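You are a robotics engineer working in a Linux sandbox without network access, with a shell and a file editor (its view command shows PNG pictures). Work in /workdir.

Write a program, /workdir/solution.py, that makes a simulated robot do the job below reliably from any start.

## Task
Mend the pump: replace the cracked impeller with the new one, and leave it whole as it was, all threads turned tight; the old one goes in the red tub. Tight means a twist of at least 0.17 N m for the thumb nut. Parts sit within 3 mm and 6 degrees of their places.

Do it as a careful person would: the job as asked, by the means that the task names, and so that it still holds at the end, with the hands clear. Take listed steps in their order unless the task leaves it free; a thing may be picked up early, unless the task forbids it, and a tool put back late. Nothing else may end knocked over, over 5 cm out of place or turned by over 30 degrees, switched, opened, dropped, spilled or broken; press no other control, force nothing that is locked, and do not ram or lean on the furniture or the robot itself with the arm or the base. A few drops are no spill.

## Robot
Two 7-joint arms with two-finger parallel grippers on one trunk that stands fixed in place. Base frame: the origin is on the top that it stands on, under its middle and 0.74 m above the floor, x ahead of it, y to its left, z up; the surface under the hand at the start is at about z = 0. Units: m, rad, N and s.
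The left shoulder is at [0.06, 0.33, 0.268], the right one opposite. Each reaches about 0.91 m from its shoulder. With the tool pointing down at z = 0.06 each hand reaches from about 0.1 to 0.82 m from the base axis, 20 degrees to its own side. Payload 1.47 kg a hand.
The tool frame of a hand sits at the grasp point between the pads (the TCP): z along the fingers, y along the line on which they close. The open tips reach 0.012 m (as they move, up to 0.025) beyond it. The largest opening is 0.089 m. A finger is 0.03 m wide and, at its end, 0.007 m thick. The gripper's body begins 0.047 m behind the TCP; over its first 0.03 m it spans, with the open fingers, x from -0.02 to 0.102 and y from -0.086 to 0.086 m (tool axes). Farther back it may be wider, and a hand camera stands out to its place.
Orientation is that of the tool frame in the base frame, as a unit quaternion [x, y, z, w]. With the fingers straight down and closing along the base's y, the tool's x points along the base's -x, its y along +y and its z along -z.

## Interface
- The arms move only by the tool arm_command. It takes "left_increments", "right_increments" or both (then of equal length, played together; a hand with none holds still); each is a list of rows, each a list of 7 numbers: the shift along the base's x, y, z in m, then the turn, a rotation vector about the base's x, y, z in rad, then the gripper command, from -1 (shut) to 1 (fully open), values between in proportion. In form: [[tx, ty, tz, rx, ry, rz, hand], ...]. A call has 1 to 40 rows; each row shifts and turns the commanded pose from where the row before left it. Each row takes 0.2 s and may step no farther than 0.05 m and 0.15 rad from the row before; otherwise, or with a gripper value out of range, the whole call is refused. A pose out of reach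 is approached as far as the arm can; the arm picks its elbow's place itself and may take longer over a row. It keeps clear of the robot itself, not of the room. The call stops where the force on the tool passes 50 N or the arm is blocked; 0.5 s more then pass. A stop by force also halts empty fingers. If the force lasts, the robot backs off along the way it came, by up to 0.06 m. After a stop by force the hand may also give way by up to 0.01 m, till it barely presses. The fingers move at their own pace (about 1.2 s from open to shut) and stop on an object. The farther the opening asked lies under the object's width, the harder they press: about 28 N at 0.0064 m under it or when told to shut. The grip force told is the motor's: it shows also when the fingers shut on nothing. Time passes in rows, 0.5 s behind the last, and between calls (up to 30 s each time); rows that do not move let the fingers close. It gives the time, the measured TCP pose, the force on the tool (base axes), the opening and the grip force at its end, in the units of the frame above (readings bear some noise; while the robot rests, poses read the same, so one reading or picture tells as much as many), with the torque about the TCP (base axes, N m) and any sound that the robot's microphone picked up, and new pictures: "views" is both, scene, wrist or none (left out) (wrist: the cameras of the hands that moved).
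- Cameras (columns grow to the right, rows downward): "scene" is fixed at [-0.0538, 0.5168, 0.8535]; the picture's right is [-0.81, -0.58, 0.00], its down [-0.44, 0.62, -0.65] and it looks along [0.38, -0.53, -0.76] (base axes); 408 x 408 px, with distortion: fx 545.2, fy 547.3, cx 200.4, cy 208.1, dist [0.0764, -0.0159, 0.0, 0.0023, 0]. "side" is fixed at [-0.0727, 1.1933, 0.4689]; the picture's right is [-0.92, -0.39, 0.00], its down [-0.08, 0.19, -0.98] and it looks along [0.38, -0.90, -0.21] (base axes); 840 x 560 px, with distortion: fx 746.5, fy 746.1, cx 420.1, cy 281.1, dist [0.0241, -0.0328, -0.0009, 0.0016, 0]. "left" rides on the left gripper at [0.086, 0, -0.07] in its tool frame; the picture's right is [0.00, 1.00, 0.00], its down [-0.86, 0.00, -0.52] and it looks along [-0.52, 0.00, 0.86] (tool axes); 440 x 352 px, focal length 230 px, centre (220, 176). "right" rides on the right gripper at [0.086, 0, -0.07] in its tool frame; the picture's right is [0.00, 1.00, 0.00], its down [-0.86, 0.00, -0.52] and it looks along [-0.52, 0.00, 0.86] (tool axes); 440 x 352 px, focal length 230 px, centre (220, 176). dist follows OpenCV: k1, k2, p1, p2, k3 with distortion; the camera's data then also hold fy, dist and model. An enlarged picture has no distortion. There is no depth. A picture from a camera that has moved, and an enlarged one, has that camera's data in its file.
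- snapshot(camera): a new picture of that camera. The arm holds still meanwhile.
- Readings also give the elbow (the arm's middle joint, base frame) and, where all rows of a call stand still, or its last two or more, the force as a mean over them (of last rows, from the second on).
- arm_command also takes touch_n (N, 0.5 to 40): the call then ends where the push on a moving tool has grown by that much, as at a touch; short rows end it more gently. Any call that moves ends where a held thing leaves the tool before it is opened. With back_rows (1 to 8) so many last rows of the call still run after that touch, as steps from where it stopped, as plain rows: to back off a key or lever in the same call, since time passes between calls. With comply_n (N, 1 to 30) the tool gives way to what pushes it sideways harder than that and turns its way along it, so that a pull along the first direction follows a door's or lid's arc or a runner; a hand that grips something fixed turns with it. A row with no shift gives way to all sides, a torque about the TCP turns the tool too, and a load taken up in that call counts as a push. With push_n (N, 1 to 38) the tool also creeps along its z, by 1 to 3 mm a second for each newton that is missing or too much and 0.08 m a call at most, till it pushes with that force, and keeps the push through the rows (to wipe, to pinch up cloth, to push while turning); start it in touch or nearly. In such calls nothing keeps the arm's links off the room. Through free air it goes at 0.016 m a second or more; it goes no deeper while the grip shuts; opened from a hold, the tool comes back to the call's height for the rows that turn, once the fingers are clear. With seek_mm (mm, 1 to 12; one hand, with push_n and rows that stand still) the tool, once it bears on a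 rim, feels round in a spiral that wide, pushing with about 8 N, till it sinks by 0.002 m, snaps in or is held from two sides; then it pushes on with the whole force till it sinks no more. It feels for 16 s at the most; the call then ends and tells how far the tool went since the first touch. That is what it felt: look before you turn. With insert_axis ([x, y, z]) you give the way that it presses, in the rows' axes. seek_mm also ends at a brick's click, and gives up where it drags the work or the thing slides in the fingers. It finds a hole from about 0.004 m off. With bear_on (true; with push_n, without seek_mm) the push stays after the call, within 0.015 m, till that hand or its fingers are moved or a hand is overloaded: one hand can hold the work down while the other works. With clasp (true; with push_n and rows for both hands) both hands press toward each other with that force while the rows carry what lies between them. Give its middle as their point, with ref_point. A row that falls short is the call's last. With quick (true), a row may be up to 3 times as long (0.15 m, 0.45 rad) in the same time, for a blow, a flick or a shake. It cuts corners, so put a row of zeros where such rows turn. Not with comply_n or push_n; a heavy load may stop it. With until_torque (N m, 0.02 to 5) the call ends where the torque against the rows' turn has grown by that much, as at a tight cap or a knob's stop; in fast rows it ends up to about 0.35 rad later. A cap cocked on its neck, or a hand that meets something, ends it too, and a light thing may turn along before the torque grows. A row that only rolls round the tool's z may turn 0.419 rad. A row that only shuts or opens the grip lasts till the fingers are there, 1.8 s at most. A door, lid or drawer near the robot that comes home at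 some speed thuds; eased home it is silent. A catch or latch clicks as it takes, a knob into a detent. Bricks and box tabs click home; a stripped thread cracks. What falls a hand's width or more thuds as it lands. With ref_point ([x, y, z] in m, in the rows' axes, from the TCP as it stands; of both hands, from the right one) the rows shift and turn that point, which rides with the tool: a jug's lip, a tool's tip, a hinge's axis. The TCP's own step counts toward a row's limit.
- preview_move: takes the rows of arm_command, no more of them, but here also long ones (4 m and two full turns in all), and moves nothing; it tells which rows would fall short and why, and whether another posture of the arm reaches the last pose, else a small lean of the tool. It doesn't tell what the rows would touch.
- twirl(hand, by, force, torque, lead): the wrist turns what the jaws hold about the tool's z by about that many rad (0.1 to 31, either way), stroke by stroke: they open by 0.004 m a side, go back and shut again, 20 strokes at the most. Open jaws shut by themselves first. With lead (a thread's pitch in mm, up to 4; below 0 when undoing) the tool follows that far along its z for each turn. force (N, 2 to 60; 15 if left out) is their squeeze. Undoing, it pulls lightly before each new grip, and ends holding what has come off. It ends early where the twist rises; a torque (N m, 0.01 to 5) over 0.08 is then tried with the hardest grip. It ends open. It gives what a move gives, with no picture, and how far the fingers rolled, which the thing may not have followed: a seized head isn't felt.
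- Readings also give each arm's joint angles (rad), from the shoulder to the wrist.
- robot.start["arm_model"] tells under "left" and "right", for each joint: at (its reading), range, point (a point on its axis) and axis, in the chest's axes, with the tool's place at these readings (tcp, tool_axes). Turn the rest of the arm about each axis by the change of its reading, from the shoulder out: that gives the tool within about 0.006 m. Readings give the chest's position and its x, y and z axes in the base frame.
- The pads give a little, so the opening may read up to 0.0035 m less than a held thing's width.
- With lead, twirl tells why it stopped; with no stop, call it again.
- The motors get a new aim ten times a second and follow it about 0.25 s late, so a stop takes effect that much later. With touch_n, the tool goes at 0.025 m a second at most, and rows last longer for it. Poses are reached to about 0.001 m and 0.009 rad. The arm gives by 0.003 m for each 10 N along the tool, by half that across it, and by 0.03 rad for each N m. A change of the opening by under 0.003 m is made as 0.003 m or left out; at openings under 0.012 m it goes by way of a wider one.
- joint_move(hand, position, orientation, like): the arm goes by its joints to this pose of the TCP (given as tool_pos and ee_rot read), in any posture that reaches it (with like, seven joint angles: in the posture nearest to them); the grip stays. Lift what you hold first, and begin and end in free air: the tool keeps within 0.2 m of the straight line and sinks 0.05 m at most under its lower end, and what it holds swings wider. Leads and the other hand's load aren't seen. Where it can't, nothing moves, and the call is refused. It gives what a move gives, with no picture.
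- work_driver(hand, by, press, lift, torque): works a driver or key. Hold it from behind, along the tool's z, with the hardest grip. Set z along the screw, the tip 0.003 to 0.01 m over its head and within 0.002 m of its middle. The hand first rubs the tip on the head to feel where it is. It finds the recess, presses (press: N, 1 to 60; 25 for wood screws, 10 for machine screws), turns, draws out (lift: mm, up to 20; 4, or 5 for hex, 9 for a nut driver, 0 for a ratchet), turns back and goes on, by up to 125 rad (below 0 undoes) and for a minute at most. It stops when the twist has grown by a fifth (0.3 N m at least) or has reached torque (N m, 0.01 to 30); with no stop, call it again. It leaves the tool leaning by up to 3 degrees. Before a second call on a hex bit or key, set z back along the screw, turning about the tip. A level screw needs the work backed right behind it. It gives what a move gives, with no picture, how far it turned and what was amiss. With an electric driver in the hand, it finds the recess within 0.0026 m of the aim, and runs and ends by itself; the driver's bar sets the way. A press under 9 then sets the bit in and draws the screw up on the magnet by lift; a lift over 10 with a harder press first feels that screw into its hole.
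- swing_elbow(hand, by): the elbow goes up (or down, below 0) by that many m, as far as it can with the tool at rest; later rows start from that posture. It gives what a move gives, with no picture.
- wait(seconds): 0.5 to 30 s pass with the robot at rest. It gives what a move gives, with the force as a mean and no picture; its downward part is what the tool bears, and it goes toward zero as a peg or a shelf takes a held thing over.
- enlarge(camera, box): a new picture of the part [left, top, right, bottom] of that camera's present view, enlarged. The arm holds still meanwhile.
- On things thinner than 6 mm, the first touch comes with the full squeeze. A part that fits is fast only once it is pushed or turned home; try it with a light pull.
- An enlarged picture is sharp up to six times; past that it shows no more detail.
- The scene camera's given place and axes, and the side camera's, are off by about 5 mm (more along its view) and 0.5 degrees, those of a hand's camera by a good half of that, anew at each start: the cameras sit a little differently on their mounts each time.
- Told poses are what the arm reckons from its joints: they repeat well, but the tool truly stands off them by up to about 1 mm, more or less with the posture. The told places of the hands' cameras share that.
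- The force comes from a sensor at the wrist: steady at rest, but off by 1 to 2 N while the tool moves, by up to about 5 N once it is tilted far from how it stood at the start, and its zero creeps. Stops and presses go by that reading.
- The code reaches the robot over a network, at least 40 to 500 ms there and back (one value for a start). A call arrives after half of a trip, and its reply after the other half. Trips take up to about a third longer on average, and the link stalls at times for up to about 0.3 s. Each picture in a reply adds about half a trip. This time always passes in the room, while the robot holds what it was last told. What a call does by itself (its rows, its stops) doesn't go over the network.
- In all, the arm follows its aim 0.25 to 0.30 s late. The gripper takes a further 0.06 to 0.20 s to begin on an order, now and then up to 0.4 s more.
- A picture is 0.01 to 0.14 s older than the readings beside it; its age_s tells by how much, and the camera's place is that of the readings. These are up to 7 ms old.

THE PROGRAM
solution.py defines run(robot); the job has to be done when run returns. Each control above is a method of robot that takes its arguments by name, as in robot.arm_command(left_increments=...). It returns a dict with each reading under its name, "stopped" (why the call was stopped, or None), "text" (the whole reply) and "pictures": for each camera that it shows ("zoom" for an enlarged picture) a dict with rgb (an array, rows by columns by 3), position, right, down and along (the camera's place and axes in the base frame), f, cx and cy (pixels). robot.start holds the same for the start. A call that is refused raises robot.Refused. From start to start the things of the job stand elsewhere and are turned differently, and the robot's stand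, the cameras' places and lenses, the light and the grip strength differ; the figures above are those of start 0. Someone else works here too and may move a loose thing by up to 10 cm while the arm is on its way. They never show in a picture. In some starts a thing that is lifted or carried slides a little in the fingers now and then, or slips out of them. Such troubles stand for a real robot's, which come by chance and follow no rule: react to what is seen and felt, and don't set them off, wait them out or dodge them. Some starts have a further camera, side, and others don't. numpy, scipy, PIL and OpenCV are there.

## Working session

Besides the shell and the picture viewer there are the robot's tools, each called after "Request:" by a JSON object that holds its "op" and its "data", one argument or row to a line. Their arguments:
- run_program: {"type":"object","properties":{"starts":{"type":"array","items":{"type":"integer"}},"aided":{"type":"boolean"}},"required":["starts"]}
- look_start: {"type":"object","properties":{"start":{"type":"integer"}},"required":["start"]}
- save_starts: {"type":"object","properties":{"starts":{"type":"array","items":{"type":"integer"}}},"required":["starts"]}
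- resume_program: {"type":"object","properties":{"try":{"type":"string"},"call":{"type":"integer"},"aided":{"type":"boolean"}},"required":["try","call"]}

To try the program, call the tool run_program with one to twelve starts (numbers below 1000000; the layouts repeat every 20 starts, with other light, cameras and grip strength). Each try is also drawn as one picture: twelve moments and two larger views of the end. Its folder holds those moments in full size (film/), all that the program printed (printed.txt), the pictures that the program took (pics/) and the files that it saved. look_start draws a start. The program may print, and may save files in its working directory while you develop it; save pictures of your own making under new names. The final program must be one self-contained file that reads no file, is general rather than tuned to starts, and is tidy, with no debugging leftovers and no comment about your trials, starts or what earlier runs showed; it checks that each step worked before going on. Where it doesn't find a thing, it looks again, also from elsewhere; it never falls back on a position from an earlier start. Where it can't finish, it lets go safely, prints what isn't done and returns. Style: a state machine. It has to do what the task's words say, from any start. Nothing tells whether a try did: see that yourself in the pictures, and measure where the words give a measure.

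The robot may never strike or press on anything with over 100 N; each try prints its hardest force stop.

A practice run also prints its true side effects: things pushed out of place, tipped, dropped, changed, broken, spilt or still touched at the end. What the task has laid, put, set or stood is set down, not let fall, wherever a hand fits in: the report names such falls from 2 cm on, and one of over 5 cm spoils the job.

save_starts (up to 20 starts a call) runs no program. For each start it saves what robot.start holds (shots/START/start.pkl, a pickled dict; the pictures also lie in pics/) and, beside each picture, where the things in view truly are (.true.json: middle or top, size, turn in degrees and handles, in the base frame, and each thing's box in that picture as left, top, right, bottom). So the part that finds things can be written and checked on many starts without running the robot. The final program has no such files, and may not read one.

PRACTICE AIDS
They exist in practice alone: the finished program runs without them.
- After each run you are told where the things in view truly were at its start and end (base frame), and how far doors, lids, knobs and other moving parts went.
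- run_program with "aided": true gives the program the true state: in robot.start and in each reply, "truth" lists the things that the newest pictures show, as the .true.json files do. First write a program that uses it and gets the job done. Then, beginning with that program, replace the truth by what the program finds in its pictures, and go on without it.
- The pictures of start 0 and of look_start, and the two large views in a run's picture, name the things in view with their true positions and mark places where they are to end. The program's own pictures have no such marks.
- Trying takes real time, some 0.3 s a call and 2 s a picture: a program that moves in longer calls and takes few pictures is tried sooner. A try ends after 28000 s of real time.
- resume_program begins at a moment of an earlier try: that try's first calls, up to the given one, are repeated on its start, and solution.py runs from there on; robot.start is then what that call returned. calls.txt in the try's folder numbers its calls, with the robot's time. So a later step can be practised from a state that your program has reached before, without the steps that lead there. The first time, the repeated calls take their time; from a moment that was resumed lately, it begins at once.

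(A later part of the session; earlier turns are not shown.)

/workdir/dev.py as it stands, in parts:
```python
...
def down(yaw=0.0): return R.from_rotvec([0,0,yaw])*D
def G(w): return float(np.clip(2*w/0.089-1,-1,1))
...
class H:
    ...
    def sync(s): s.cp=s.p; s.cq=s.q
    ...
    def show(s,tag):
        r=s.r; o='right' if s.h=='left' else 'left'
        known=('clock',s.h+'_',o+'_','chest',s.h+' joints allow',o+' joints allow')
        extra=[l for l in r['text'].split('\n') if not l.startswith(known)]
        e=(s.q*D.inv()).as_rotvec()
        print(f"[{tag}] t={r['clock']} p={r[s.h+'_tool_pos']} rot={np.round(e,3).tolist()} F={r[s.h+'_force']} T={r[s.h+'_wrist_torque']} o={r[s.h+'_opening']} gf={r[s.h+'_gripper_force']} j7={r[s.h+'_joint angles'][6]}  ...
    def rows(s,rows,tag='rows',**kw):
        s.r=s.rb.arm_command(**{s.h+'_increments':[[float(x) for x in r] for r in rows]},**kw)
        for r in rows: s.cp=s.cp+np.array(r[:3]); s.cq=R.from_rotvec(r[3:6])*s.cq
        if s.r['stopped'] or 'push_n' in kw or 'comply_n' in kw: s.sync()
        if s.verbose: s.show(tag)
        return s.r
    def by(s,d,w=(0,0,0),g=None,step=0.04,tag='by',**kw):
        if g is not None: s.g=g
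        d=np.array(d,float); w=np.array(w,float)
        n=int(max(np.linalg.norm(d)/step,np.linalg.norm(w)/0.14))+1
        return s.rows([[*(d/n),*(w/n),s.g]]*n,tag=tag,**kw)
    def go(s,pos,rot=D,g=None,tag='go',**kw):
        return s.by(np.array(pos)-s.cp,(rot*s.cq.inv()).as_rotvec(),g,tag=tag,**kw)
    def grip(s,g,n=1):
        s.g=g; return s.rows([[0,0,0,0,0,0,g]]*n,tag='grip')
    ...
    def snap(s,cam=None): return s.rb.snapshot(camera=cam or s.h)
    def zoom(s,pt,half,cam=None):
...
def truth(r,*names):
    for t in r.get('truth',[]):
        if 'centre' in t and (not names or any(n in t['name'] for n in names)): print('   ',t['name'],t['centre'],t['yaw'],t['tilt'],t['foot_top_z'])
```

View /tmp/b.png

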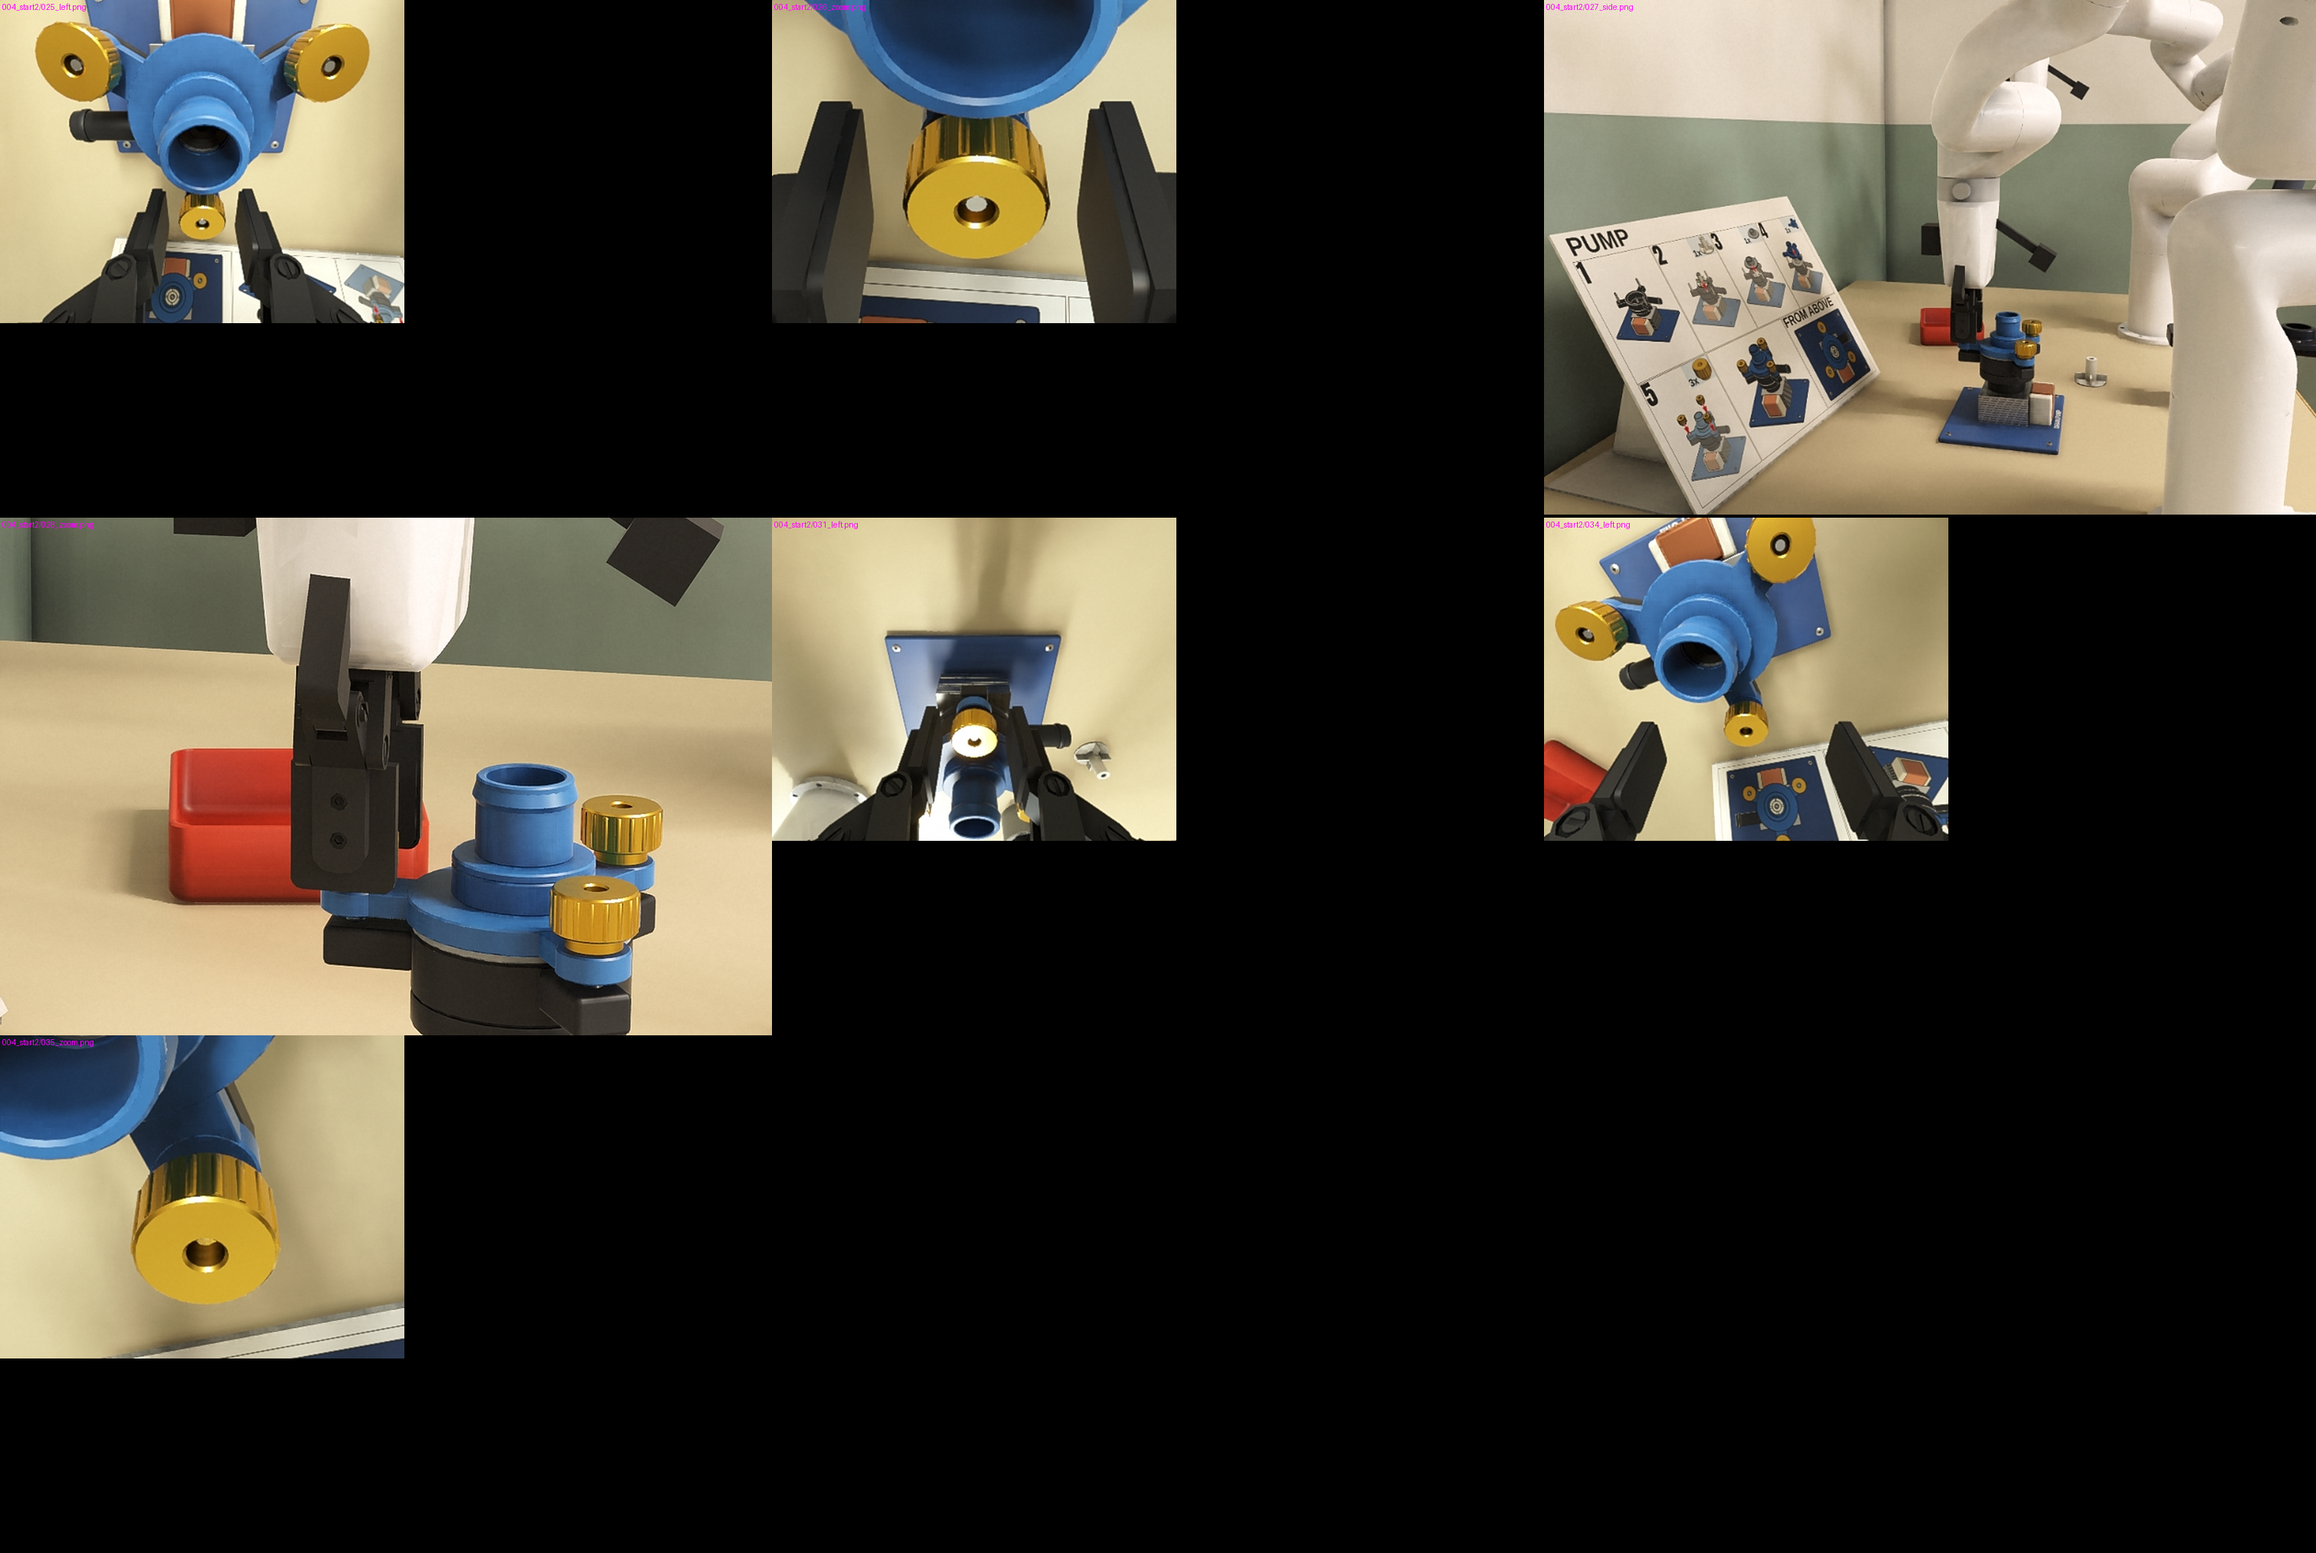

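```bash
cd /workdir; cat > tools/mont.py <<'E'
import sys
from PIL import Image, ImageDraw
# usage: mont.py out cols cellwidth files...
out=sys.argv[1]; cols=int(sys.argv[2]); w=int(sys.argv[3]); fs=sys.argv[4:]
h=int(w*0.8)
M=Image.new('RGB',(w*cols,h*((len(fs)+cols-1)//cols)))
for k,f in enumerate(fs):
    i=Image.open(f).convert('RGB'); s=min(w/i.width,h/i.height)
    i=i.resize((int(i.width*s),int(i.height*s)),Image.LANCZOS)
    ImageDraw.Draw(i).text((3,3),'/'.join(f.split('/')[-3::2])[-34:],fill=(255,0,255))
    M.paste(i,((k%cols)*w,(k//cols)*h))
M.save(out)
E
cat > solution.py <<'E'
import sys; sys.path.insert(0,'/workdir')
from dev import *
def run(robot):
    L=H(robot,'left'); Rr=H(robot,'right')
    Rr.go([0.3,-0.35,0.35])
    L.go([0.326,0.1,0.2],down(-0.5),g=G(0.04))
    L.go([0.326,0.1,0.131],down(-0.5))
    gs=G(0.021); go=G(0.033)
    for k in range(20):
        t=time.time()
        L.rows([[0,0,0,0,0,0,gs]]+[[0,0,0,0,0,0.415,gs]]*13+[[0,0,0.003,0,0,0,gs]],tag='turn')
        r=L.rows([[0,0,0,0,0,0,gs]]*2,tag='pull')
        f=r['left_mean force']; print(f)
        if f[2]>-2 and k>1:
            break
        L.rows([[0,0,-0.003,0,0,0,gs],[0,0,0,0,0,0,go],[0,0,0.0008,0,0,0,go]]+[[0,0,0,0,0,-0.415,go]]*13,tag='back')
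        print(k,time.time()-t)
        if k%4==0: truth(L.snap(),'nut')
    truth(L.snap(),'nut')
E
```

```text
(no output)
```

Request:
{"op": "run_program", "data": {
  "starts": [2],
  "aided": true
}}

```text
start 2: the program ran to its end; ended at 82 s after 29 calls; force stops 0; side effects: hk pump nut is still touched; picture: runs/005_start2/film.png
truly, at the start (base frame, m): new impeller middle [0.17, -0.065, 0.018], turned 0.0 degrees; inlet plate middle [0.274, 0.1, 0.097], turned -90.0 degrees; pump cover middle [0.287, 0.1, 0.116], turned -90.0 degrees; thumb nut middle [0.326, 0.1, 0.11], turned -90.0 degrees; thumb nut middle [0.248, 0.145, 0.11], turned -90.0 degrees; thumb nut middle [0.248, 0.055, 0.11], turned -90.0 degrees; cracked impeller middle [0.274, 0.1, 0.088], turned -90.0 degrees; red tub top [0.415, -0.242, 0.004], turned -77.0 degrees; red tub middle [0.415, -0.242, 0.018], turned -77.0 degrees; leaflet middle [0.595, 0.183, 0.133], turned -96.0 degrees
truly, at the end (base frame, m): new impeller middle [0.17, -0.065, 0.018], turned 0.0 degrees; inlet plate middle [0.274, 0.1, 0.097], turned -90.0 degrees; pump cover middle [0.287, 0.1, 0.116], turned -90.0 degrees; thumb nut middle [0.326, 0.1, 0.118], turned -138.0 degrees; thumb nut middle [0.248, 0.145, 0.11], turned -90.0 degrees; thumb nut middle [0.248, 0.055, 0.11], turned -90.0 degrees; red tub top [0.415, -0.242, 0.004], turned -77.0 degrees; leaflet middle [0.595, 0.183, 0.133], turned -96.0 degrees; red tub middle [0.415, -0.242, 0.018], turned -77.0 degrees
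gf=0.0 j7=-2.761 st= 
2 13.709280014038086
[turn] t=40.3 p=[0.326, 0.1001, 0.135] rot=[0.002, -0.004, -1.384] F=[2.8, -1.3, -3.7] T=[-0.06, 0.03, -0.03] o=0.0245 gf=17.4 j7=2.429 st= 
[pull] t=41.5 p=[0.326, 0.1001, 0.135] rot=[0.002, -0.004, -1.384] F=[2.5, -1.3, -3.9] T=[-0.06, -0.01, -0.03] o=0.0245 gf=18.2 j7=2.429 st= 
[2.61, -1.35, -3.79]
[back] t=45.8 p=[0.3261, 0.0999, 0.1347] rot=[-0.004, 0.0, -0.503] F=[1.1, -0.2, 0.2] T=[0.04, 0.16, 0.0] o=0.0328 gf=0.1 j7=-2.77 st= 
3 11.771957397460938
[turn] t=50.2 p=[0.326, 0.1, 0.1351] rot=[0.0, -0.002, -1.384] F=[2.7, -2.6, -4.6] T=[0.07, 0.09, -0.03] o=0.0248 gf=18.0 j7=2.417 st= 
[pull] t=51.4 p=[0.326, 0.1, 0.1351] rot=[0.0, -0.002, -1.384] F=[2.7, -2.5, -4.6] T=[0.07, 0.1, -0.02] o=0.0248 gf=17.6 j7=2.417 st= 
[2.68, -2.47, -4.63]
[back] t=55.9 p=[0.3261, 0.0989, 0.1357] rot=[0.002, 0.002, -0.503] F=[0.8, -0.4, 0.2] T=[0.05, 0.1, 0.0] o=0.0331 gf=0.1 j7=-2.751 st= 
4 12.048007488250732
    thumb nut [0.326, 0.1, 0.114] 15.0 0 [0.105, 0.123]
    thumb nut [0.248, 0.145, 0.11] -90.0 0 [0.101, 0.119]
    thumb nut [0.248, 0.055, 0.11] -90.0 0 [0.101, 0.119]
[turn] t=60.5 p=[0.3262, 0.0998, 0.1363] rot=[0.0, 0.0, -1.388] F=[2.7, -1.9, -5.0] T=[-0.02, 0.07, -0.03] o=0.0248 gf=18.7 j7=2.414 st= 
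[pull] t=61.7 p=[0.3262, 0.0998, 0.1363] rot=[0.0, 0.0, -1.388] F=[1.9, -1.1, -5.7] T=[0.02, 0.1, 0.01] o=0.0248 gf=18.2 j7=2.414 st= 
[2.07, -1.19, -5.42]
[back] t=66.1 p=[0.326, 0.0995, 0.1362] rot=[0.0, 0.0, -0.503] F=[0.7, -0.4, 0.3] T=[0.08, 0.08, -0.01] o=0.0331 gf=0.0 j7=-2.752 st= 
5 12.120450973510742
[turn] t=70.5 p=[0.3261, 0.1002, 0.137] rot=[0.0, -0.002, -1.389] F=[2.6, -1.7, -4.8] T=[-0.01, 0.06, 0.0] o=0.0248 gf=18.3 j7=2.424 st= 
[pull] t=71.8 p=[0.3261, 0.1002, 0.137] rot=[0.0, -0.002, -1.394] F=[1.6, -1.1, -6.0] T=[0.0, 0.08, 0.01] o=0.0248 gf=17.9 j7=2.421 st= 
[1.99, -1.26, -5.67]
[back] t=76.2 p=[0.3256, 0.1001, 0.1369] rot=[-0.002, 0.0, -0.503] F=[0.2, 0.3, 0.1] T=[-0.03, 0.04, 0.0] o=0.0328 gf=0.0 j7=-2.759 st= 
6 11.811567544937134
[turn] t=80.6 p=[0.3258, 0.0998, 0.1392] rot=[-0.002, 0.0, -1.387] F=[0.6, -0.1, -0.2] T=[0.04, 0.1, 0.0] o=0.0245 gf=17.8 j7=2.419 st= 
[pull] t=81.8 p=[0.3259, 0.0997, 0.1394] rot=[-0.002, 0.0, -1.389] F=[0.6, -0.1, -0.2] T=[0.03, 0.09, 0.0] o=0.0245 gf=18.3 j7=2.417 st= 
[0.52, -0.09, -0.22]
    thumb nut [0.326, 0.1, 0.118] -138.0 0 [0.109, 0.127]
    thumb nut [0.248, 0.145, 0.11] -90.0 0 [0.101, 0.119]
    thumb nut [0.248, 0.055, 0.11] -90.0 0 [0.101, 0.119]
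```

```bash
cd /workdir; cat >> dev.py <<'E'
def undo(L,x,y):
    L.verbose=False
    L.go([x,y,0.19],g=G(0.04),rot=L.cq)
    j7=L.r[L.h+'_joint angles'][6]
    L.by([0,0,0],[0,0,-2.85-j7])
    L.go([x,y,0.131],L.cq)
    gs=G(0.021); go=G(0.033)
    for k in range(20):
        pull=k>=5
        L.rows([[0,0,0,0,0,0,gs]]+[[0,0,0,0,0,0.415,gs]]*14+([[0,0,0.003,0,0,0,gs]]+[[0,0,0,0,0,0,gs]]*2 if pull else []),tag='turn')
        L.show('turn%d'%k)
        if pull and L.r[L.h+'_mean force'][2]>-2: break
        L.rows(([[0,0,-0.003,0,0,0,gs]] if pull else [])+[[0,0,0,0,0,0,go],[0,0,0.00074,0,0,0,go]]+[[0,0,0,0,0,-0.415,go]]*14,tag='back')
    L.g=gs; L.verbose=True
    L.by([0,0,0.045])
    L.rows([[0,0,0,0,0,-0.415,gs]]*12)
E
cat > solution.py <<'E'
import sys; sys.path.insert(0,'/workdir')
from dev import *
def run(robot):
    L=H(robot,'left'); Rr=H(robot,'right')
    Rr.go([0.3,-0.35,0.35])
    for i,(x,y) in enumerate([(0.326,0.1),(0.248,0.145),(0.248,0.055)]):
        undo(L,x,y)
        L.go([x,y,0.18])
        if i==0: L.snap(); L.zoom(L.p+[0,0,-0.018],0.02)
        L.go([0.24+0.06*i,0.25,0.18])
        L.go([0.24+0.06*i,0.25,0.04])
        L.by([0,0,-0.02],step=0.002,touch_n=3)
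        L.grip(G(0.04))
        L.by([0,0,0.15])
        truth(L.snap(),'nut')
    L.go([0.30,0.1,0.19],g=G(0.05))
    L.snap(); L.zoom([0.274,0.1,0.11],0.07)
    L.go([0.274,0.1,0.19])
    L.go([0.274,0.1,0.142])
    L.grip(G(0.022))
    L.snap()
    L.by([0,0,0.005],step=0.002)
    L.by([0,0,0.05],step=0.01)
    truth(L.snap(),'cover','plate')
    L.zoom([0.274,0.1,0.12],0.08,'side')
    L.go([0.28,0.36,0.2])
    L.go([0.28,0.36,0.06])
    L.by([0,0,-0.02],step=0.002,touch_n=3)
    L.grip(G(0.05))
    L.by([0,0,0.15])
    truth(L.snap(),'cover')
    L.go([0.3,0.1,0.19],g=1)
    truth(L.snap(),'plate'); L.zoom([0.274,0.1,0.10],0.06)
    L.zoom([0.274,0.1,0.10],0.05,'side')
E
```

```text
(no output)
```

Request:
{"op": "run_program", "data": {
  "starts": [2],
  "aided": true
}}

```text
start 2: the program ran to its end; ended at 270 s after 101 calls; force stops 0; side effects: none; picture: runs/006_start2/film.png
truly, at the start (base frame, m): new impeller middle [0.17, -0.065, 0.018], turned 0.0 degrees; inlet plate middle [0.274, 0.1, 0.097], turned -90.0 degrees; pump cover middle [0.287, 0.1, 0.116], turned -90.0 degrees; thumb nut middle [0.326, 0.1, 0.11], turned -90.0 degrees; thumb nut middle [0.248, 0.145, 0.11], turned -90.0 degrees; thumb nut middle [0.248, 0.055, 0.11], turned -90.0 degrees; cracked impeller middle [0.274, 0.1, 0.088], turned -90.0 degrees; red tub top [0.415, -0.242, 0.004], turned -77.0 degrees; red tub middle [0.415, -0.242, 0.018], turned -77.0 degrees; leaflet middle [0.595, 0.183, 0.133], turned -96.0 degrees
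truly, at the end (base frame, m): new impeller middle [0.17, -0.065, 0.018], turned 0.0 degrees; inlet plate middle [0.274, 0.1, 0.097], turned -90.0 degrees; pump cover middle [0.294, 0.361, 0.023], turned -90.0 degrees; thumb nut middle [0.24, 0.251, 0.009], turned 126.0 degrees; thumb nut middle [0.3, 0.251, 0.009], turned 129.0 degrees; thumb nut middle [0.36, 0.251, 0.009], turned 159.0 degrees; cracked impeller middle [0.274, 0.1, 0.088], turned -90.0 degrees; red tub top [0.415, -0.242, 0.004], turned -77.0 degrees; leaflet middle [0.595, 0.183, 0.133], turned -96.0 degrees; red tub middle [0.415, -0.242, 0.018], turned -77.0 degrees
t= 
[by] t=238.8 p=[0.3598, 0.2498, 0.0277] rot=[0.0, 0.004, 0.0] F=[1.6, 0.4, 1.2] T=[0.01, 0.23, 0.01] o=0.023 gf=17.3 j7=-2.248 st= stopped in row 9 (left hand): touch; 
[grip] t=240.3 p=[0.3598, 0.2498, 0.0277] rot=[-0.002, 0.004, 0.0] F=[1.4, 0.1, 0.6] T=[-0.01, 0.22, 0.01] o=0.0396 gf=0.1 j7=-2.248 st= 
[by] t=241.9 p=[0.3591, 0.2499, 0.1776] rot=[-0.002, 0.0, 0.0] F=[1.0, -0.2, 0.0] T=[0.04, 0.17, 0.0] o=0.0396 gf=0.0 j7=-2.309 st= 
    thumb nut [0.24, 0.251, 0.009] 126.0 0 [0.0, 0.018]
    thumb nut [0.3, 0.251, 0.009] 129.0 0 [0.0, 0.018]
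    thumb nut [0.36, 0.251, 0.009] 159.0 0 [0.0, 0.018]
[go] t=244.2 p=[0.2993, 0.0994, 0.1906] rot=[0.0, -0.004, 0.0] F=[1.7, -0.3, 0.0] T=[0.05, 0.27, -0.01] o=0.0504 gf=0.1 j7=-2.005 st= 
[go] t=246.0 p=[0.2736, 0.1, 0.1902] rot=[-0.002, -0.004, 0.0] F=[1.8, -0.3, 0.3] T=[0.05, 0.28, 0.0] o=0.0504 gf=0.1 j7=-1.946 st= 
[go] t=247.2 p=[0.2738, 0.1003, 0.1422] rot=[0.0, -0.002, 0.0] F=[2.1, 0.2, 0.5] T=[-0.02, 0.33, 0.0] o=0.0504 gf=0.0 j7=-1.957 st= 
[grip] t=249.4 p=[0.2738, 0.1003, 0.1423] rot=[-0.002, -0.004, 0.0] F=[2.1, 0.2, 0.6] T=[-0.01, 0.33, 0.0] o=0.0299 gf=27.8 j7=-1.957 st= 
[by] t=251.2 p=[0.2744, 0.0996, 0.1473] rot=[-0.002, -0.004, 0.0] F=[1.3, 0.1, -0.3] T=[-0.02, 0.2, -0.01] o=0.0299 gf=27.5 j7=-1.946 st= 
[by] t=253.2 p=[0.274, 0.0999, 0.1979] rot=[-0.002, -0.004, 0.0] F=[1.6, 0.3, -0.4] T=[-0.05, 0.26, 0.0] o=0.0299 gf=27.1 j7=-1.948 st= 
    inlet plate [0.274, 0.1, 0.097] -90.0 0 [0.084, 0.109]
    pump cover [0.287, 0.1, 0.171] -90.0 0 [0.148, 0.194]
[go] t=257.4 p=[0.2809, 0.3584, 0.2005] rot=[0.0, -0.004, 0.0] F=[1.6, 0.0, -0.1] T=[0.01, 0.25, 0.0] o=0.0299 gf=27.6 j7=-2.459 st= 
[go] t=259.1 p=[0.2799, 0.3588, 0.0597] rot=[-0.002, -0.004, 0.0] F=[1.0, -0.3, -0.3] T=[0.04, 0.17, 0.0] o=0.0299 gf=27.5 j7=-2.431 st= 
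[by] t=261.5 p=[0.2809, 0.3598, 0.0494] rot=[0.0, -0.004, 0.0] F=[1.7, -0.3, 0.6] T=[0.07, 0.26, 0.0] o=0.0299 gf=27.2 j7=-2.424 st= stopped in row 8 (left hand): touch; 
[grip] t=262.9 p=[0.2806, 0.359, 0.0491] rot=[0.0, -0.004, 0.0] F=[1.3, 0.0, 0.5] T=[0.01, 0.21, 0.0] o=0.05 gf=0.0 j7=-2.423 st= 
[by] t=264.6 p=[0.2806, 0.3591, 0.1992] rot=[0.0, -0.006, 0.0] F=[1.6, 0.0, 0.2] T=[0.01, 0.25, 0.0] o=0.05 gf=0.0 j7=-2.461 st= 
    pump cover [0.294, 0.361, 0.023] -90.0 0 [0.0, 0.046]
[go] t=268.1 p=[0.2988, 0.1007, 0.1901] rot=[-0.002, -0.004, 0.0] F=[1.5, 0.0, 0.1] T=[0.01, 0.24, 0.0] o=0.0889 gf=0.0 j7=-1.981 st= 
    inlet plate [0.274, 0.1, 0.097] -90.0 0 [0.084, 0.109]
```

```bash
cd /workdir; grep turn runs/006_start2/printed.txt | cut -c1-150 ; P=runs/006_start2/pics; python3 tools/mont.py /tmp/b.png 4 440 $(ls $P/*png | grep -v 000_)
```

```text
[turn0] t=12.2 p=[0.3258, 0.1005, 0.132] rot=[-0.004, -0.002, -1.036] F=[2.7, 2.3, 3.9] T=[-0.01, 0.17, -0.02] o=0.023 gf=15.6 j7=2.758 st= 
[turn1] t=21.3 p=[0.3265, 0.0997, 0.1324] rot=[-0.002, 0.0, -1.036] F=[0.3, 0.6, 2.7] T=[0.04, 0.18, -0.02] o=0.0248 gf=18.3 j7=2.751 st= 
[turn2] t=30.1 p=[0.326, 0.1, 0.1335] rot=[-0.004, 0.0, -1.04] F=[0.0, 0.9, 3.1] T=[0.03, 0.13, -0.03] o=0.0241 gf=17.7 j7=2.744 st= 
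[turn3] t=38.7 p=[0.3265, 0.0997, 0.1336] rot=[-0.004, -0.002, -1.038] F=[0.4, 0.7, 2.3] T=[0.01, 0.16, -0.03] o=0.0245 gf=17.8 j7=2.749 st= 
[turn4] t=47.5 p=[0.3263, 0.0997, 0.135] rot=[-0.002, 0.002, -1.038] F=[-0.4, 1.2, 3.6] T=[0.04, 0.19, -0.03] o=0.0248 gf=18.2 j7=2.747 st= 
[turn5] t=56.9 p=[0.3261, 0.1, 0.1355] rot=[-0.002, -0.004, -1.045] F=[2.2, -1.3, -5.6] T=[-0.02, 0.08, 0.03] o=0.023 gf=18.0 j7=2.735 st= 
[turn6] t=66.1 p=[0.3258, 0.1, 0.1383] rot=[-0.002, 0.0, -1.044] F=[0.5, -0.4, -0.6] T=[0.07, 0.06, 0.0] o=0.0248 gf=18.0 j7=2.744 st= 
[turn0] t=90.9 p=[0.2482, 0.1454, 0.1316] rot=[0.002, -0.002, -1.213] F=[2.2, 3.9, 5.1] T=[0.03, 0.11, -0.04] o=0.023 gf=14.6 j7=2.351 st= 
[turn1] t=100.0 p=[0.2482, 0.1456, 0.1323] rot=[0.0, 0.0, -1.215] F=[3.0, 3.9, 4.0] T=[0.08, 0.08, -0.02] o=0.0248 gf=18.1 j7=2.344 st= 
[turn2] t=109.2 p=[0.2483, 0.145, 0.133] rot=[0.0, 0.0, -1.208] F=[3.3, 3.6, 4.3] T=[0.08, 0.18, -0.03] o=0.0241 gf=17.6 j7=2.351 st= 
[turn3] t=118.7 p=[0.2487, 0.144, 0.1335] rot=[-0.002, -0.006, -1.211] F=[4.9, -1.9, 2.1] T=[0.04, 0.16, -0.04] o=0.023 gf=15.5 j7=2.342 st= 
[turn4] t=127.5 p=[0.2481, 0.1456, 0.1348] rot=[0.004, 0.0, -1.211] F=[2.4, 3.2, 4.5] T=[0.04, 0.21, -0.02] o=0.0248 gf=17.8 j7=2.337 st= 
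[turn5] t=137.4 p=[0.2484, 0.1448, 0.1353] rot=[-0.002, -0.004, -1.213] F=[8.7, -1.8, -3.8] T=[0.02, 0.03, -0.04] o=0.023 gf=16.3 j7=2.323 st= 
[turn6] t=146.8 p=[0.2476, 0.145, 0.1373] rot=[0.004, 0.0, -1.211] F=[4.2, 0.9, -1.0] T=[0.1, 0.12, -0.01] o=0.0248 gf=17.9 j7=2.332 st= 
[turn0] t=172.6 p=[0.248, 0.0552, 0.1316] rot=[0.0, -0.004, -1.378] F=[2.8, 2.3, 3.4] T=[0.03, 0.21, 0.0] o=0.0248 gf=18.4 j7=2.679 st= 
[turn1] t=181.9 p=[0.248, 0.0548, 0.1321] rot=[-0.002, -0.004, -1.381] F=[1.2, 0.7, 3.3] T=[0.09, 0.23, -0.03] o=0.023 gf=17.7 j7=2.665 st= 
[turn2] t=190.5 p=[0.2481, 0.055, 0.1335] rot=[0.0, -0.002, -1.381] F=[0.7, 0.1, 3.2] T=[0.14, 0.22, -0.02] o=0.0248 gf=18.6 j7=2.67 st= 
[turn3] t=199.4 p=[0.2481, 0.0549, 0.1336] rot=[-0.002, 0.0, -1.381] F=[0.9, 0.5, 3.5] T=[0.12, 0.24, -0.03] o=0.0241 gf=18.1 j7=2.669 st= 
[turn4] t=208.2 p=[0.2481, 0.0549, 0.1343] rot=[-0.004, -0.002, -1.381] F=[-0.1, 0.6, 3.5] T=[0.04, 0.16, -0.03] o=0.0245 gf=17.7 j7=2.656 st= 
[turn5] t=217.4 p=[0.2483, 0.0548, 0.1353] rot=[-0.004, -0.002, -1.381] F=[3.0, -1.9, -4.3] T=[-0.08, 0.18, -0.02] o=0.0248 gf=18.3 j7=2.66 st= 
[turn6] t=226.9 p=[0.2477, 0.0546, 0.1376] rot=[-0.002, 0.0, -1.387] F=[1.7, -0.7, -0.3] T=[0.1, 0.25, 0.01] o=0.023 gf=17.9 j7=2.662 st= 
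```

View /tmp/b.png

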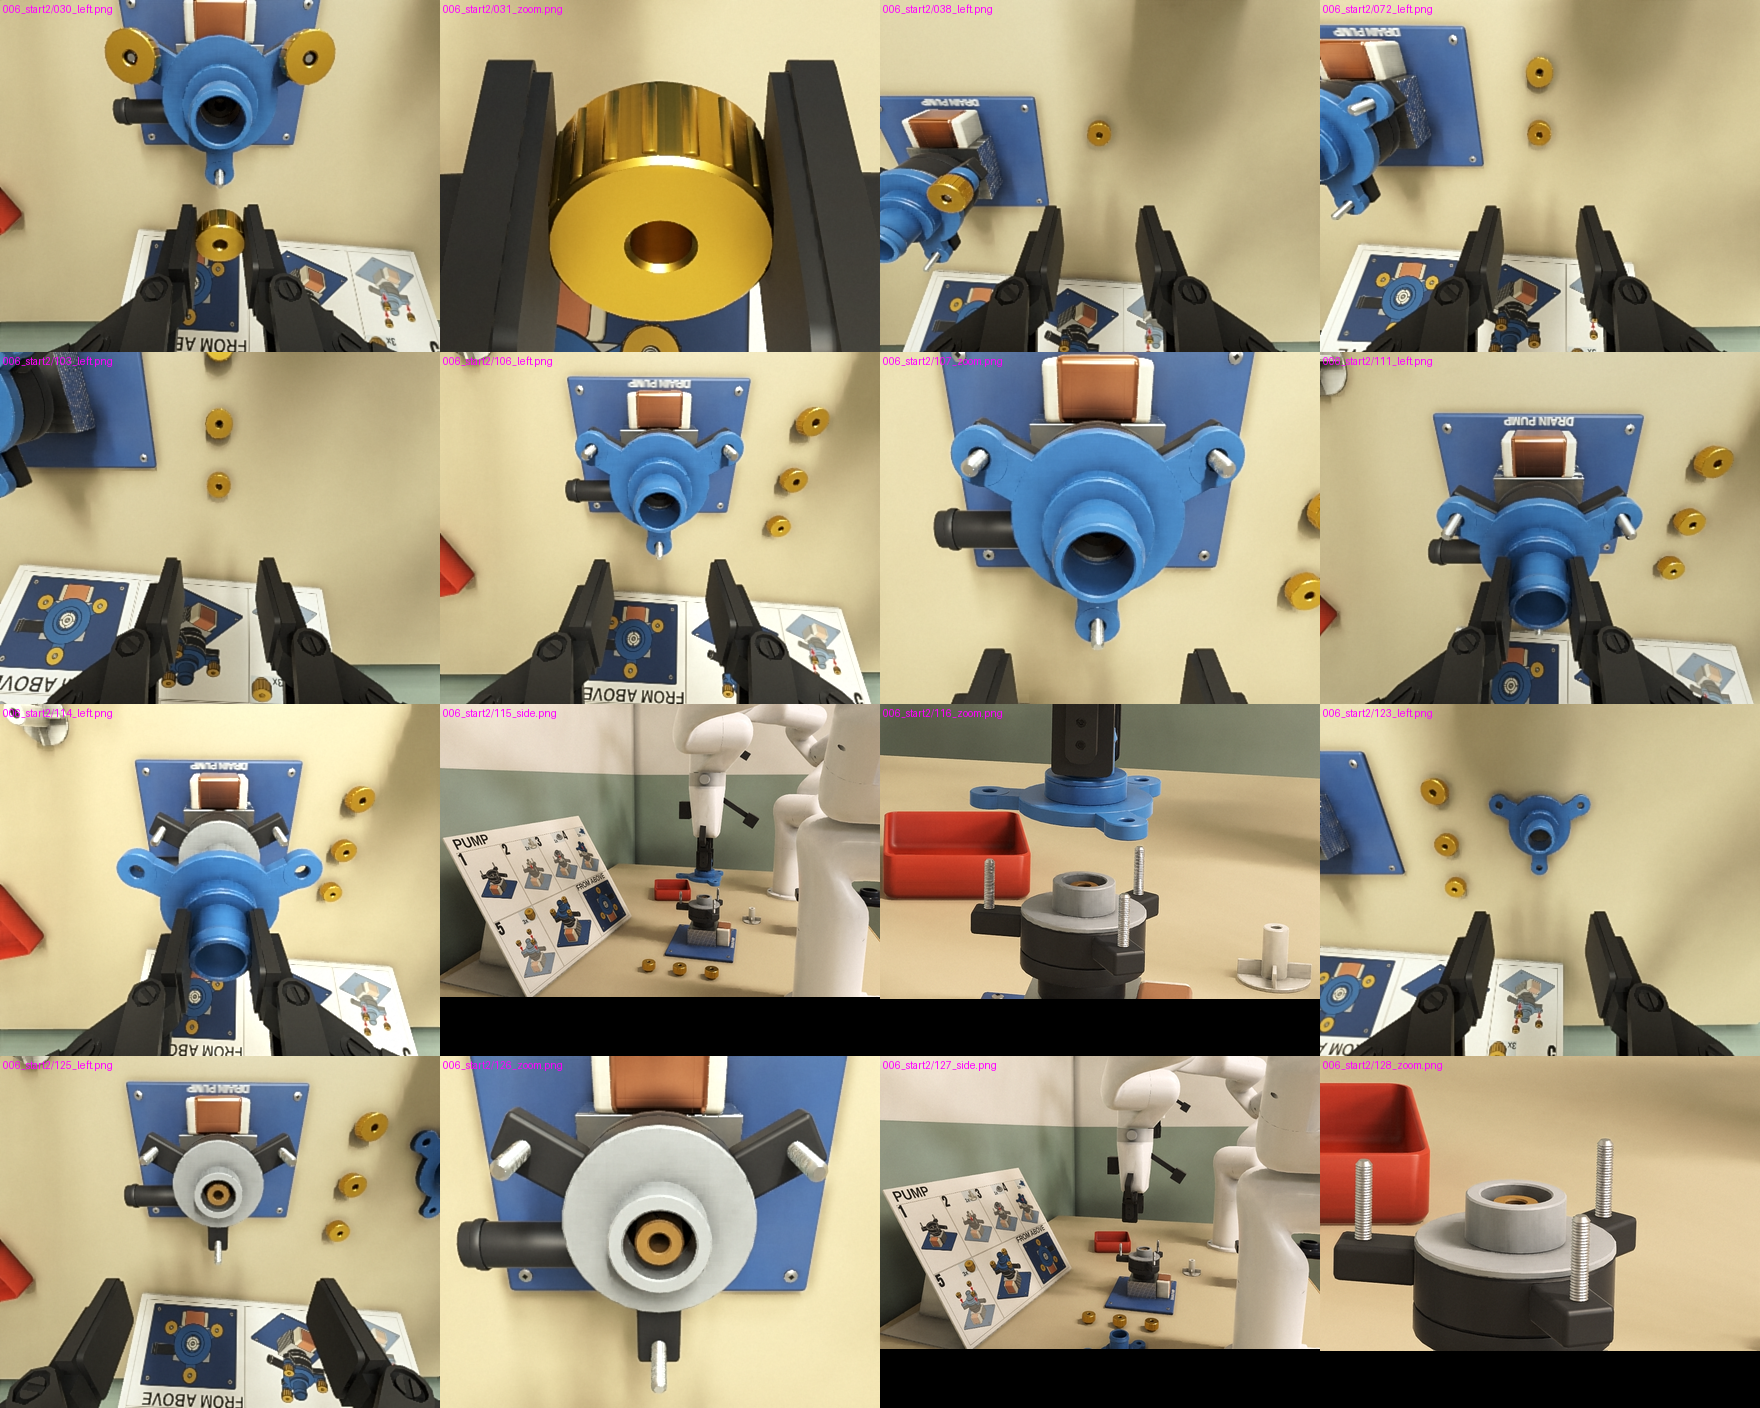

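```bash
cd /workdir; cat > solution.py <<'E'
import sys; sys.path.insert(0,'/workdir')
from dev import *
def run(robot):
    print(robot.start.keys())
    L=H.__new__(H); L.rb=robot; L.h='left'; L.g=1; L.verbose=True
    L.r=robot.arm_command(left_increments=[[0,0,0,0,0,0,1]]); L.sync()
    L.go([0.274,0.1,0.17],g=G(0.05))
    L.go([0.274,0.1,0.122])
    L.grip(G(0.024))
    L.snap(); L.zoom([0.274,0.1,0.10],0.04)
    L.by([0,0,0.005],step=0.002)
    L.by([0,0,0.05],step=0.01)
    truth(L.snap(),'crack','plate')
    L.zoom([0.274,0.1,0.12],0.06,'side')
    L.go([0.39,0.34,0.18])
    L.go([0.39,0.34,0.05])
    L.by([0,0,-0.02],step=0.002,touch_n=3)
    L.grip(G(0.05))
    L.by([0,0,0.15])
    truth(L.snap(),'plate')
    L.go([0.33,0.1,0.17],g=G(0.03))
    truth(L.snap(),'crack'); L.zoom([0.274,0.1,0.09],0.045)
    L.go([0.274,0.1,0.17])
    L.go([0.274,0.1,0.116])
    L.grip(G(0.008))
    L.snap(); L.zoom([0.274,0.1,0.09],0.03)
    for i in range(6): L.by([0,0,0.003])
    L.by([0,0,0.04],step=0.01)
    truth(L.snap(),'crack')
    L.zoom([0.274,0.1,0.12],0.06,'side')
    L.go([0.415,-0.242,0.18])
    L.go([0.415,-0.242,0.06])
    L.by([0,0,-0.02],step=0.002,touch_n=3)
    L.grip(G(0.03))
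    L.by([0,0,0.13])
    truth(L.snap(),'crack')
    L.go([0.36,0.1,0.14],g=G(0.03))
    L.snap(); L.zoom([0.274,0.1,0.09],0.04); L.zoom([0.274,0.1,0.09],0.012)
    L.go([0.274,0.1,0.15],g=G(0.03))
    L.zoom([0.274,0.1,0.09],0.04)
    L.zoom([0.274,0.1,0.09],0.05,'side')
E
```

```text
(no output)
```

Request:
{"op": "resume_program", "data": {
  "try": "006_start2",
  "call": 101,
  "aided": true
}}

```text
start 2: the program ran to its end; ended at 325 s after 49 calls; force stops 0; side effects: none; picture: runs/007_start2/film.png
truly, at the start (base frame, m): new impeller middle [0.17, -0.065, 0.018], turned 0.0 degrees; inlet plate middle [0.274, 0.1, 0.097], turned -90.0 degrees; pump cover middle [0.287, 0.1, 0.116], turned -90.0 degrees; thumb nut middle [0.326, 0.1, 0.11], turned -90.0 degrees; thumb nut middle [0.248, 0.145, 0.11], turned -90.0 degrees; thumb nut middle [0.248, 0.055, 0.11], turned -90.0 degrees; cracked impeller middle [0.274, 0.1, 0.088], turned -90.0 degrees; red tub top [0.415, -0.242, 0.004], turned -77.0 degrees; red tub middle [0.415, -0.242, 0.018], turned -77.0 degrees; leaflet middle [0.595, 0.183, 0.133], turned -96.0 degrees
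truly, at the end (base frame, m): new impeller middle [0.17, -0.065, 0.018], turned 0.0 degrees; inlet plate middle [0.39, 0.34, 0.013], turned -95.0 degrees; pump cover middle [0.294, 0.361, 0.023], turned -90.0 degrees; thumb nut middle [0.24, 0.251, 0.009], turned 126.0 degrees; thumb nut middle [0.3, 0.251, 0.009], turned 129.0 degrees; thumb nut middle [0.36, 0.251, 0.009], turned 159.0 degrees; cracked impeller middle [0.415, -0.242, 0.022], turned -90.0 degrees; red tub top [0.415, -0.242, 0.004], turned -77.0 degrees; leaflet middle [0.595, 0.183, 0.133], turned -96.0 degrees; red tub middle [0.415, -0.242, 0.018], turned -77.0 degrees
274, 0.1, 0.088] -90.0 0 [0.07, 0.106]
[go] t=295.4 p=[0.2735, 0.1001, 0.1703] rot=[-0.002, -0.002, 0.002] F=[1.0, 0.1, 0.2] T=[-0.01, 0.16, 0.01] o=0.0299 gf=0.1 j7=-1.908 st= 
[go] t=296.6 p=[0.2736, 0.1, 0.1159] rot=[0.002, 0.002, 0.002] F=[1.4, 0.3, 0.2] T=[-0.02, 0.23, -0.01] o=0.0299 gf=0.1 j7=-1.909 st= 
[grip] t=298.3 p=[0.2735, 0.1001, 0.116] rot=[0.0, 0.0, 0.002] F=[1.4, -0.2, 0.1] T=[0.03, 0.24, 0.0] o=0.0158 gf=20.1 j7=-1.909 st= 
[by] t=300.1 p=[0.273, 0.0994, 0.1191] rot=[0.0, 0.0, 0.002] F=[1.7, 0.2, 0.1] T=[0.02, 0.22, 0.01] o=0.0158 gf=19.9 j7=-1.906 st= 
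[by] t=301.1 p=[0.2736, 0.0993, 0.1217] rot=[0.0, 0.002, 0.002] F=[0.8, 0.5, 0.2] T=[0.03, 0.2, 0.01] o=0.0158 gf=20.7 j7=-1.908 st= 
[by] t=302.1 p=[0.2737, 0.0991, 0.1248] rot=[0.0, 0.0, 0.002] F=[1.0, 0.2, 0.2] T=[0.03, 0.2, 0.0] o=0.0158 gf=21.1 j7=-1.908 st= 
[by] t=303.1 p=[0.2734, 0.0993, 0.1282] rot=[0.0, 0.0, 0.002] F=[1.1, 0.1, -0.2] T=[-0.01, 0.18, 0.0] o=0.0158 gf=20.6 j7=-1.906 st= 
[by] t=304.1 p=[0.2733, 0.0996, 0.1308] rot=[0.0, 0.0, 0.002] F=[1.7, 0.0, -0.1] T=[0.01, 0.27, 0.0] o=0.0158 gf=20.5 j7=-1.906 st= 
[by] t=305.1 p=[0.2734, 0.0996, 0.134] rot=[0.0, 0.0, 0.002] F=[1.5, -0.6, 0.3] T=[0.1, 0.24, 0.0] o=0.0158 gf=20.4 j7=-1.906 st= 
[by] t=306.9 p=[0.2738, 0.0993, 0.1745] rot=[0.0, 0.0, 0.002] F=[1.1, -0.3, -0.4] T=[0.05, 0.19, 0.0] o=0.0158 gf=20.5 j7=-1.908 st= 
    cracked impeller [0.274, 0.1, 0.146] -90.0 0 [0.128, 0.164]
[go] t=311.0 p=[0.4147, -0.242, 0.1798] rot=[0.002, -0.002, 0.002] F=[1.2, -0.1, -0.1] T=[0.01, 0.19, -0.01] o=0.0158 gf=20.5 j7=-2.361 st= 
[go] t=312.5 p=[0.4141, -0.2431, 0.0599] rot=[0.0, -0.004, 0.0] F=[1.4, -0.2, 0.2] T=[0.03, 0.23, 0.01] o=0.0158 gf=20.2 j7=-2.414 st= 
[by] t=314.9 p=[0.415, -0.2428, 0.051] rot=[0.0, -0.004, 0.002] F=[1.7, 0.0, 0.6] T=[-0.03, 0.25, 0.01] o=0.0158 gf=20.7 j7=-2.414 st= stopped in row 8 (left hand): touch; 
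[grip] t=316.3 p=[0.4149, -0.2428, 0.051] rot=[0.0, -0.004, 0.002] F=[1.5, 0.1, 0.3] T=[-0.02, 0.25, 0.0] o=0.0299 gf=0.1 j7=-2.414 st= 
[by] t=317.9 p=[0.4142, -0.2422, 0.1803] rot=[0.002, -0.004, 0.002] F=[1.4, 0.1, -0.4] T=[0.0, 0.22, 0.0] o=0.0299 gf=0.0 j7=-2.356 st= 
    cracked impeller [0.415, -0.242, 0.022] -90.0 0 [0.004, 0.04]
[go] t=320.9 p=[0.3589, 0.1006, 0.1391] rot=[-0.002, 0.0, -0.004] F=[1.6, 0.8, -0.3] T=[-0.09, 0.26, 0.0] o=0.0299 gf=0.0 j7=-2.18 st= 
[go] t=323.5 p=[0.2732, 0.1, 0.1496] rot=[0.0, -0.002, -0.002] F=[1.9, 0.1, 0.3] T=[-0.01, 0.32, 0.01] o=0.0299 gf=0.1 j7=-1.925 st=
```

```bash
cd /workdir; head -16 runs/007_start2/printed.txt | cut -c1-150 ; tail -2 runs/007_start2/calls.txt; P=runs/007_start2/pics; python3 tools/mont.py /tmp/b.png 4 440 $(ls $P/*png | grep -v 000_ | grep -v side | tail -16)
```

```text
dict_keys(['stopped', 'text', 'clock', 'left_tool_pos', 'left_ee_rot', 'left_force', 'left_wrist_torque', 'left_opening', 'left_gripper_force', 'left_
[go] t=272.2 p=[0.2741, 0.0995, 0.1697] rot=[0.006, 0.004, 0.0] F=[1.5, 0.2, 0.6] T=[-0.02, 0.25, 0.0] o=0.05 gf=0.1 j7=-1.93 st= 
[go] t=274.3 p=[0.2739, 0.0989, 0.1223] rot=[0.004, 0.004, 0.0] F=[1.4, -0.1, -0.1] T=[0.01, 0.23, 0.01] o=0.05 gf=0.1 j7=-1.929 st= 
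[grip] t=275.9 p=[0.274, 0.0989, 0.1223] rot=[0.006, 0.004, 0.0] F=[1.3, -0.1, 0.2] T=[0.04, 0.23, 0.01] o=0.0338 gf=25.2 j7=-1.929 st= 
[by] t=278.1 p=[0.2744, 0.0986, 0.1266] rot=[0.006, 0.004, 0.0] F=[1.0, 0.5, 0.1] T=[0.01, 0.23, 0.0] o=0.0338 gf=25.5 j7=-1.93 st= 
[by] t=280.1 p=[0.2745, 0.0986, 0.1768] rot=[0.004, 0.004, 0.0] F=[1.3, -0.1, -0.2] T=[0.01, 0.21, -0.01] o=0.0338 gf=24.7 j7=-1.927 st= 
    inlet plate [0.274, 0.099, 0.151] -90.0 0 [0.138, 0.163]
    cracked impeller [0.274, 0.1, 0.088] -90.0 0 [0.07, 0.106]
[go] t=283.5 p=[0.3903, 0.3395, 0.1797] rot=[-0.002, 0.006, 0.0] F=[1.4, -0.2, 0.2] T=[0.03, 0.22, 0.01] o=0.0338 gf=25.3 j7=-2.498 st= 
[go] t=285.1 p=[0.3893, 0.3392, 0.0492] rot=[0.0, 0.006, 0.0] F=[1.1, -0.2, -0.2] T=[0.04, 0.2, 0.01] o=0.0335 gf=25.4 j7=-2.388 st= 
[by] t=287.7 p=[0.3909, 0.3392, 0.0376] rot=[0.0, 0.006, 0.0] F=[1.1, 0.1, 0.4] T=[0.04, 0.17, 0.01] o=0.0335 gf=25.4 j7=-2.37 st= stopped in row 9 (l
[grip] t=289.1 p=[0.3908, 0.3391, 0.0375] rot=[0.0, 0.006, 0.0] F=[1.2, -0.2, 0.1] T=[0.03, 0.2, 0.0] o=0.05 gf=0.0 j7=-2.37 st= 
[by] t=290.7 p=[0.3906, 0.3386, 0.1879] rot=[0.0, 0.0, 0.0] F=[1.1, 0.1, -0.2] T=[-0.02, 0.18, 0.0] o=0.05 gf=0.1 j7=-2.498 st= 
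    inlet plate [0.39, 0.34, 0.013] -95.0 0 [0.0, 0.025]
[go] t=293.4 p=[0.3295, 0.099, 0.1704] rot=[0.0, 0.0, 0.002] F=[1.2, 0.2, -0.2] T=[-0.02, 0.2, 0.01] o=0.0299 gf=0.1 j7=-2.04 st= 
    cracked impeller [0.274, 0.1, 0.088] -90.0 0 [0.07, 0.106]
149 324.1 s snapshot
150 324.5 s enlarge
```

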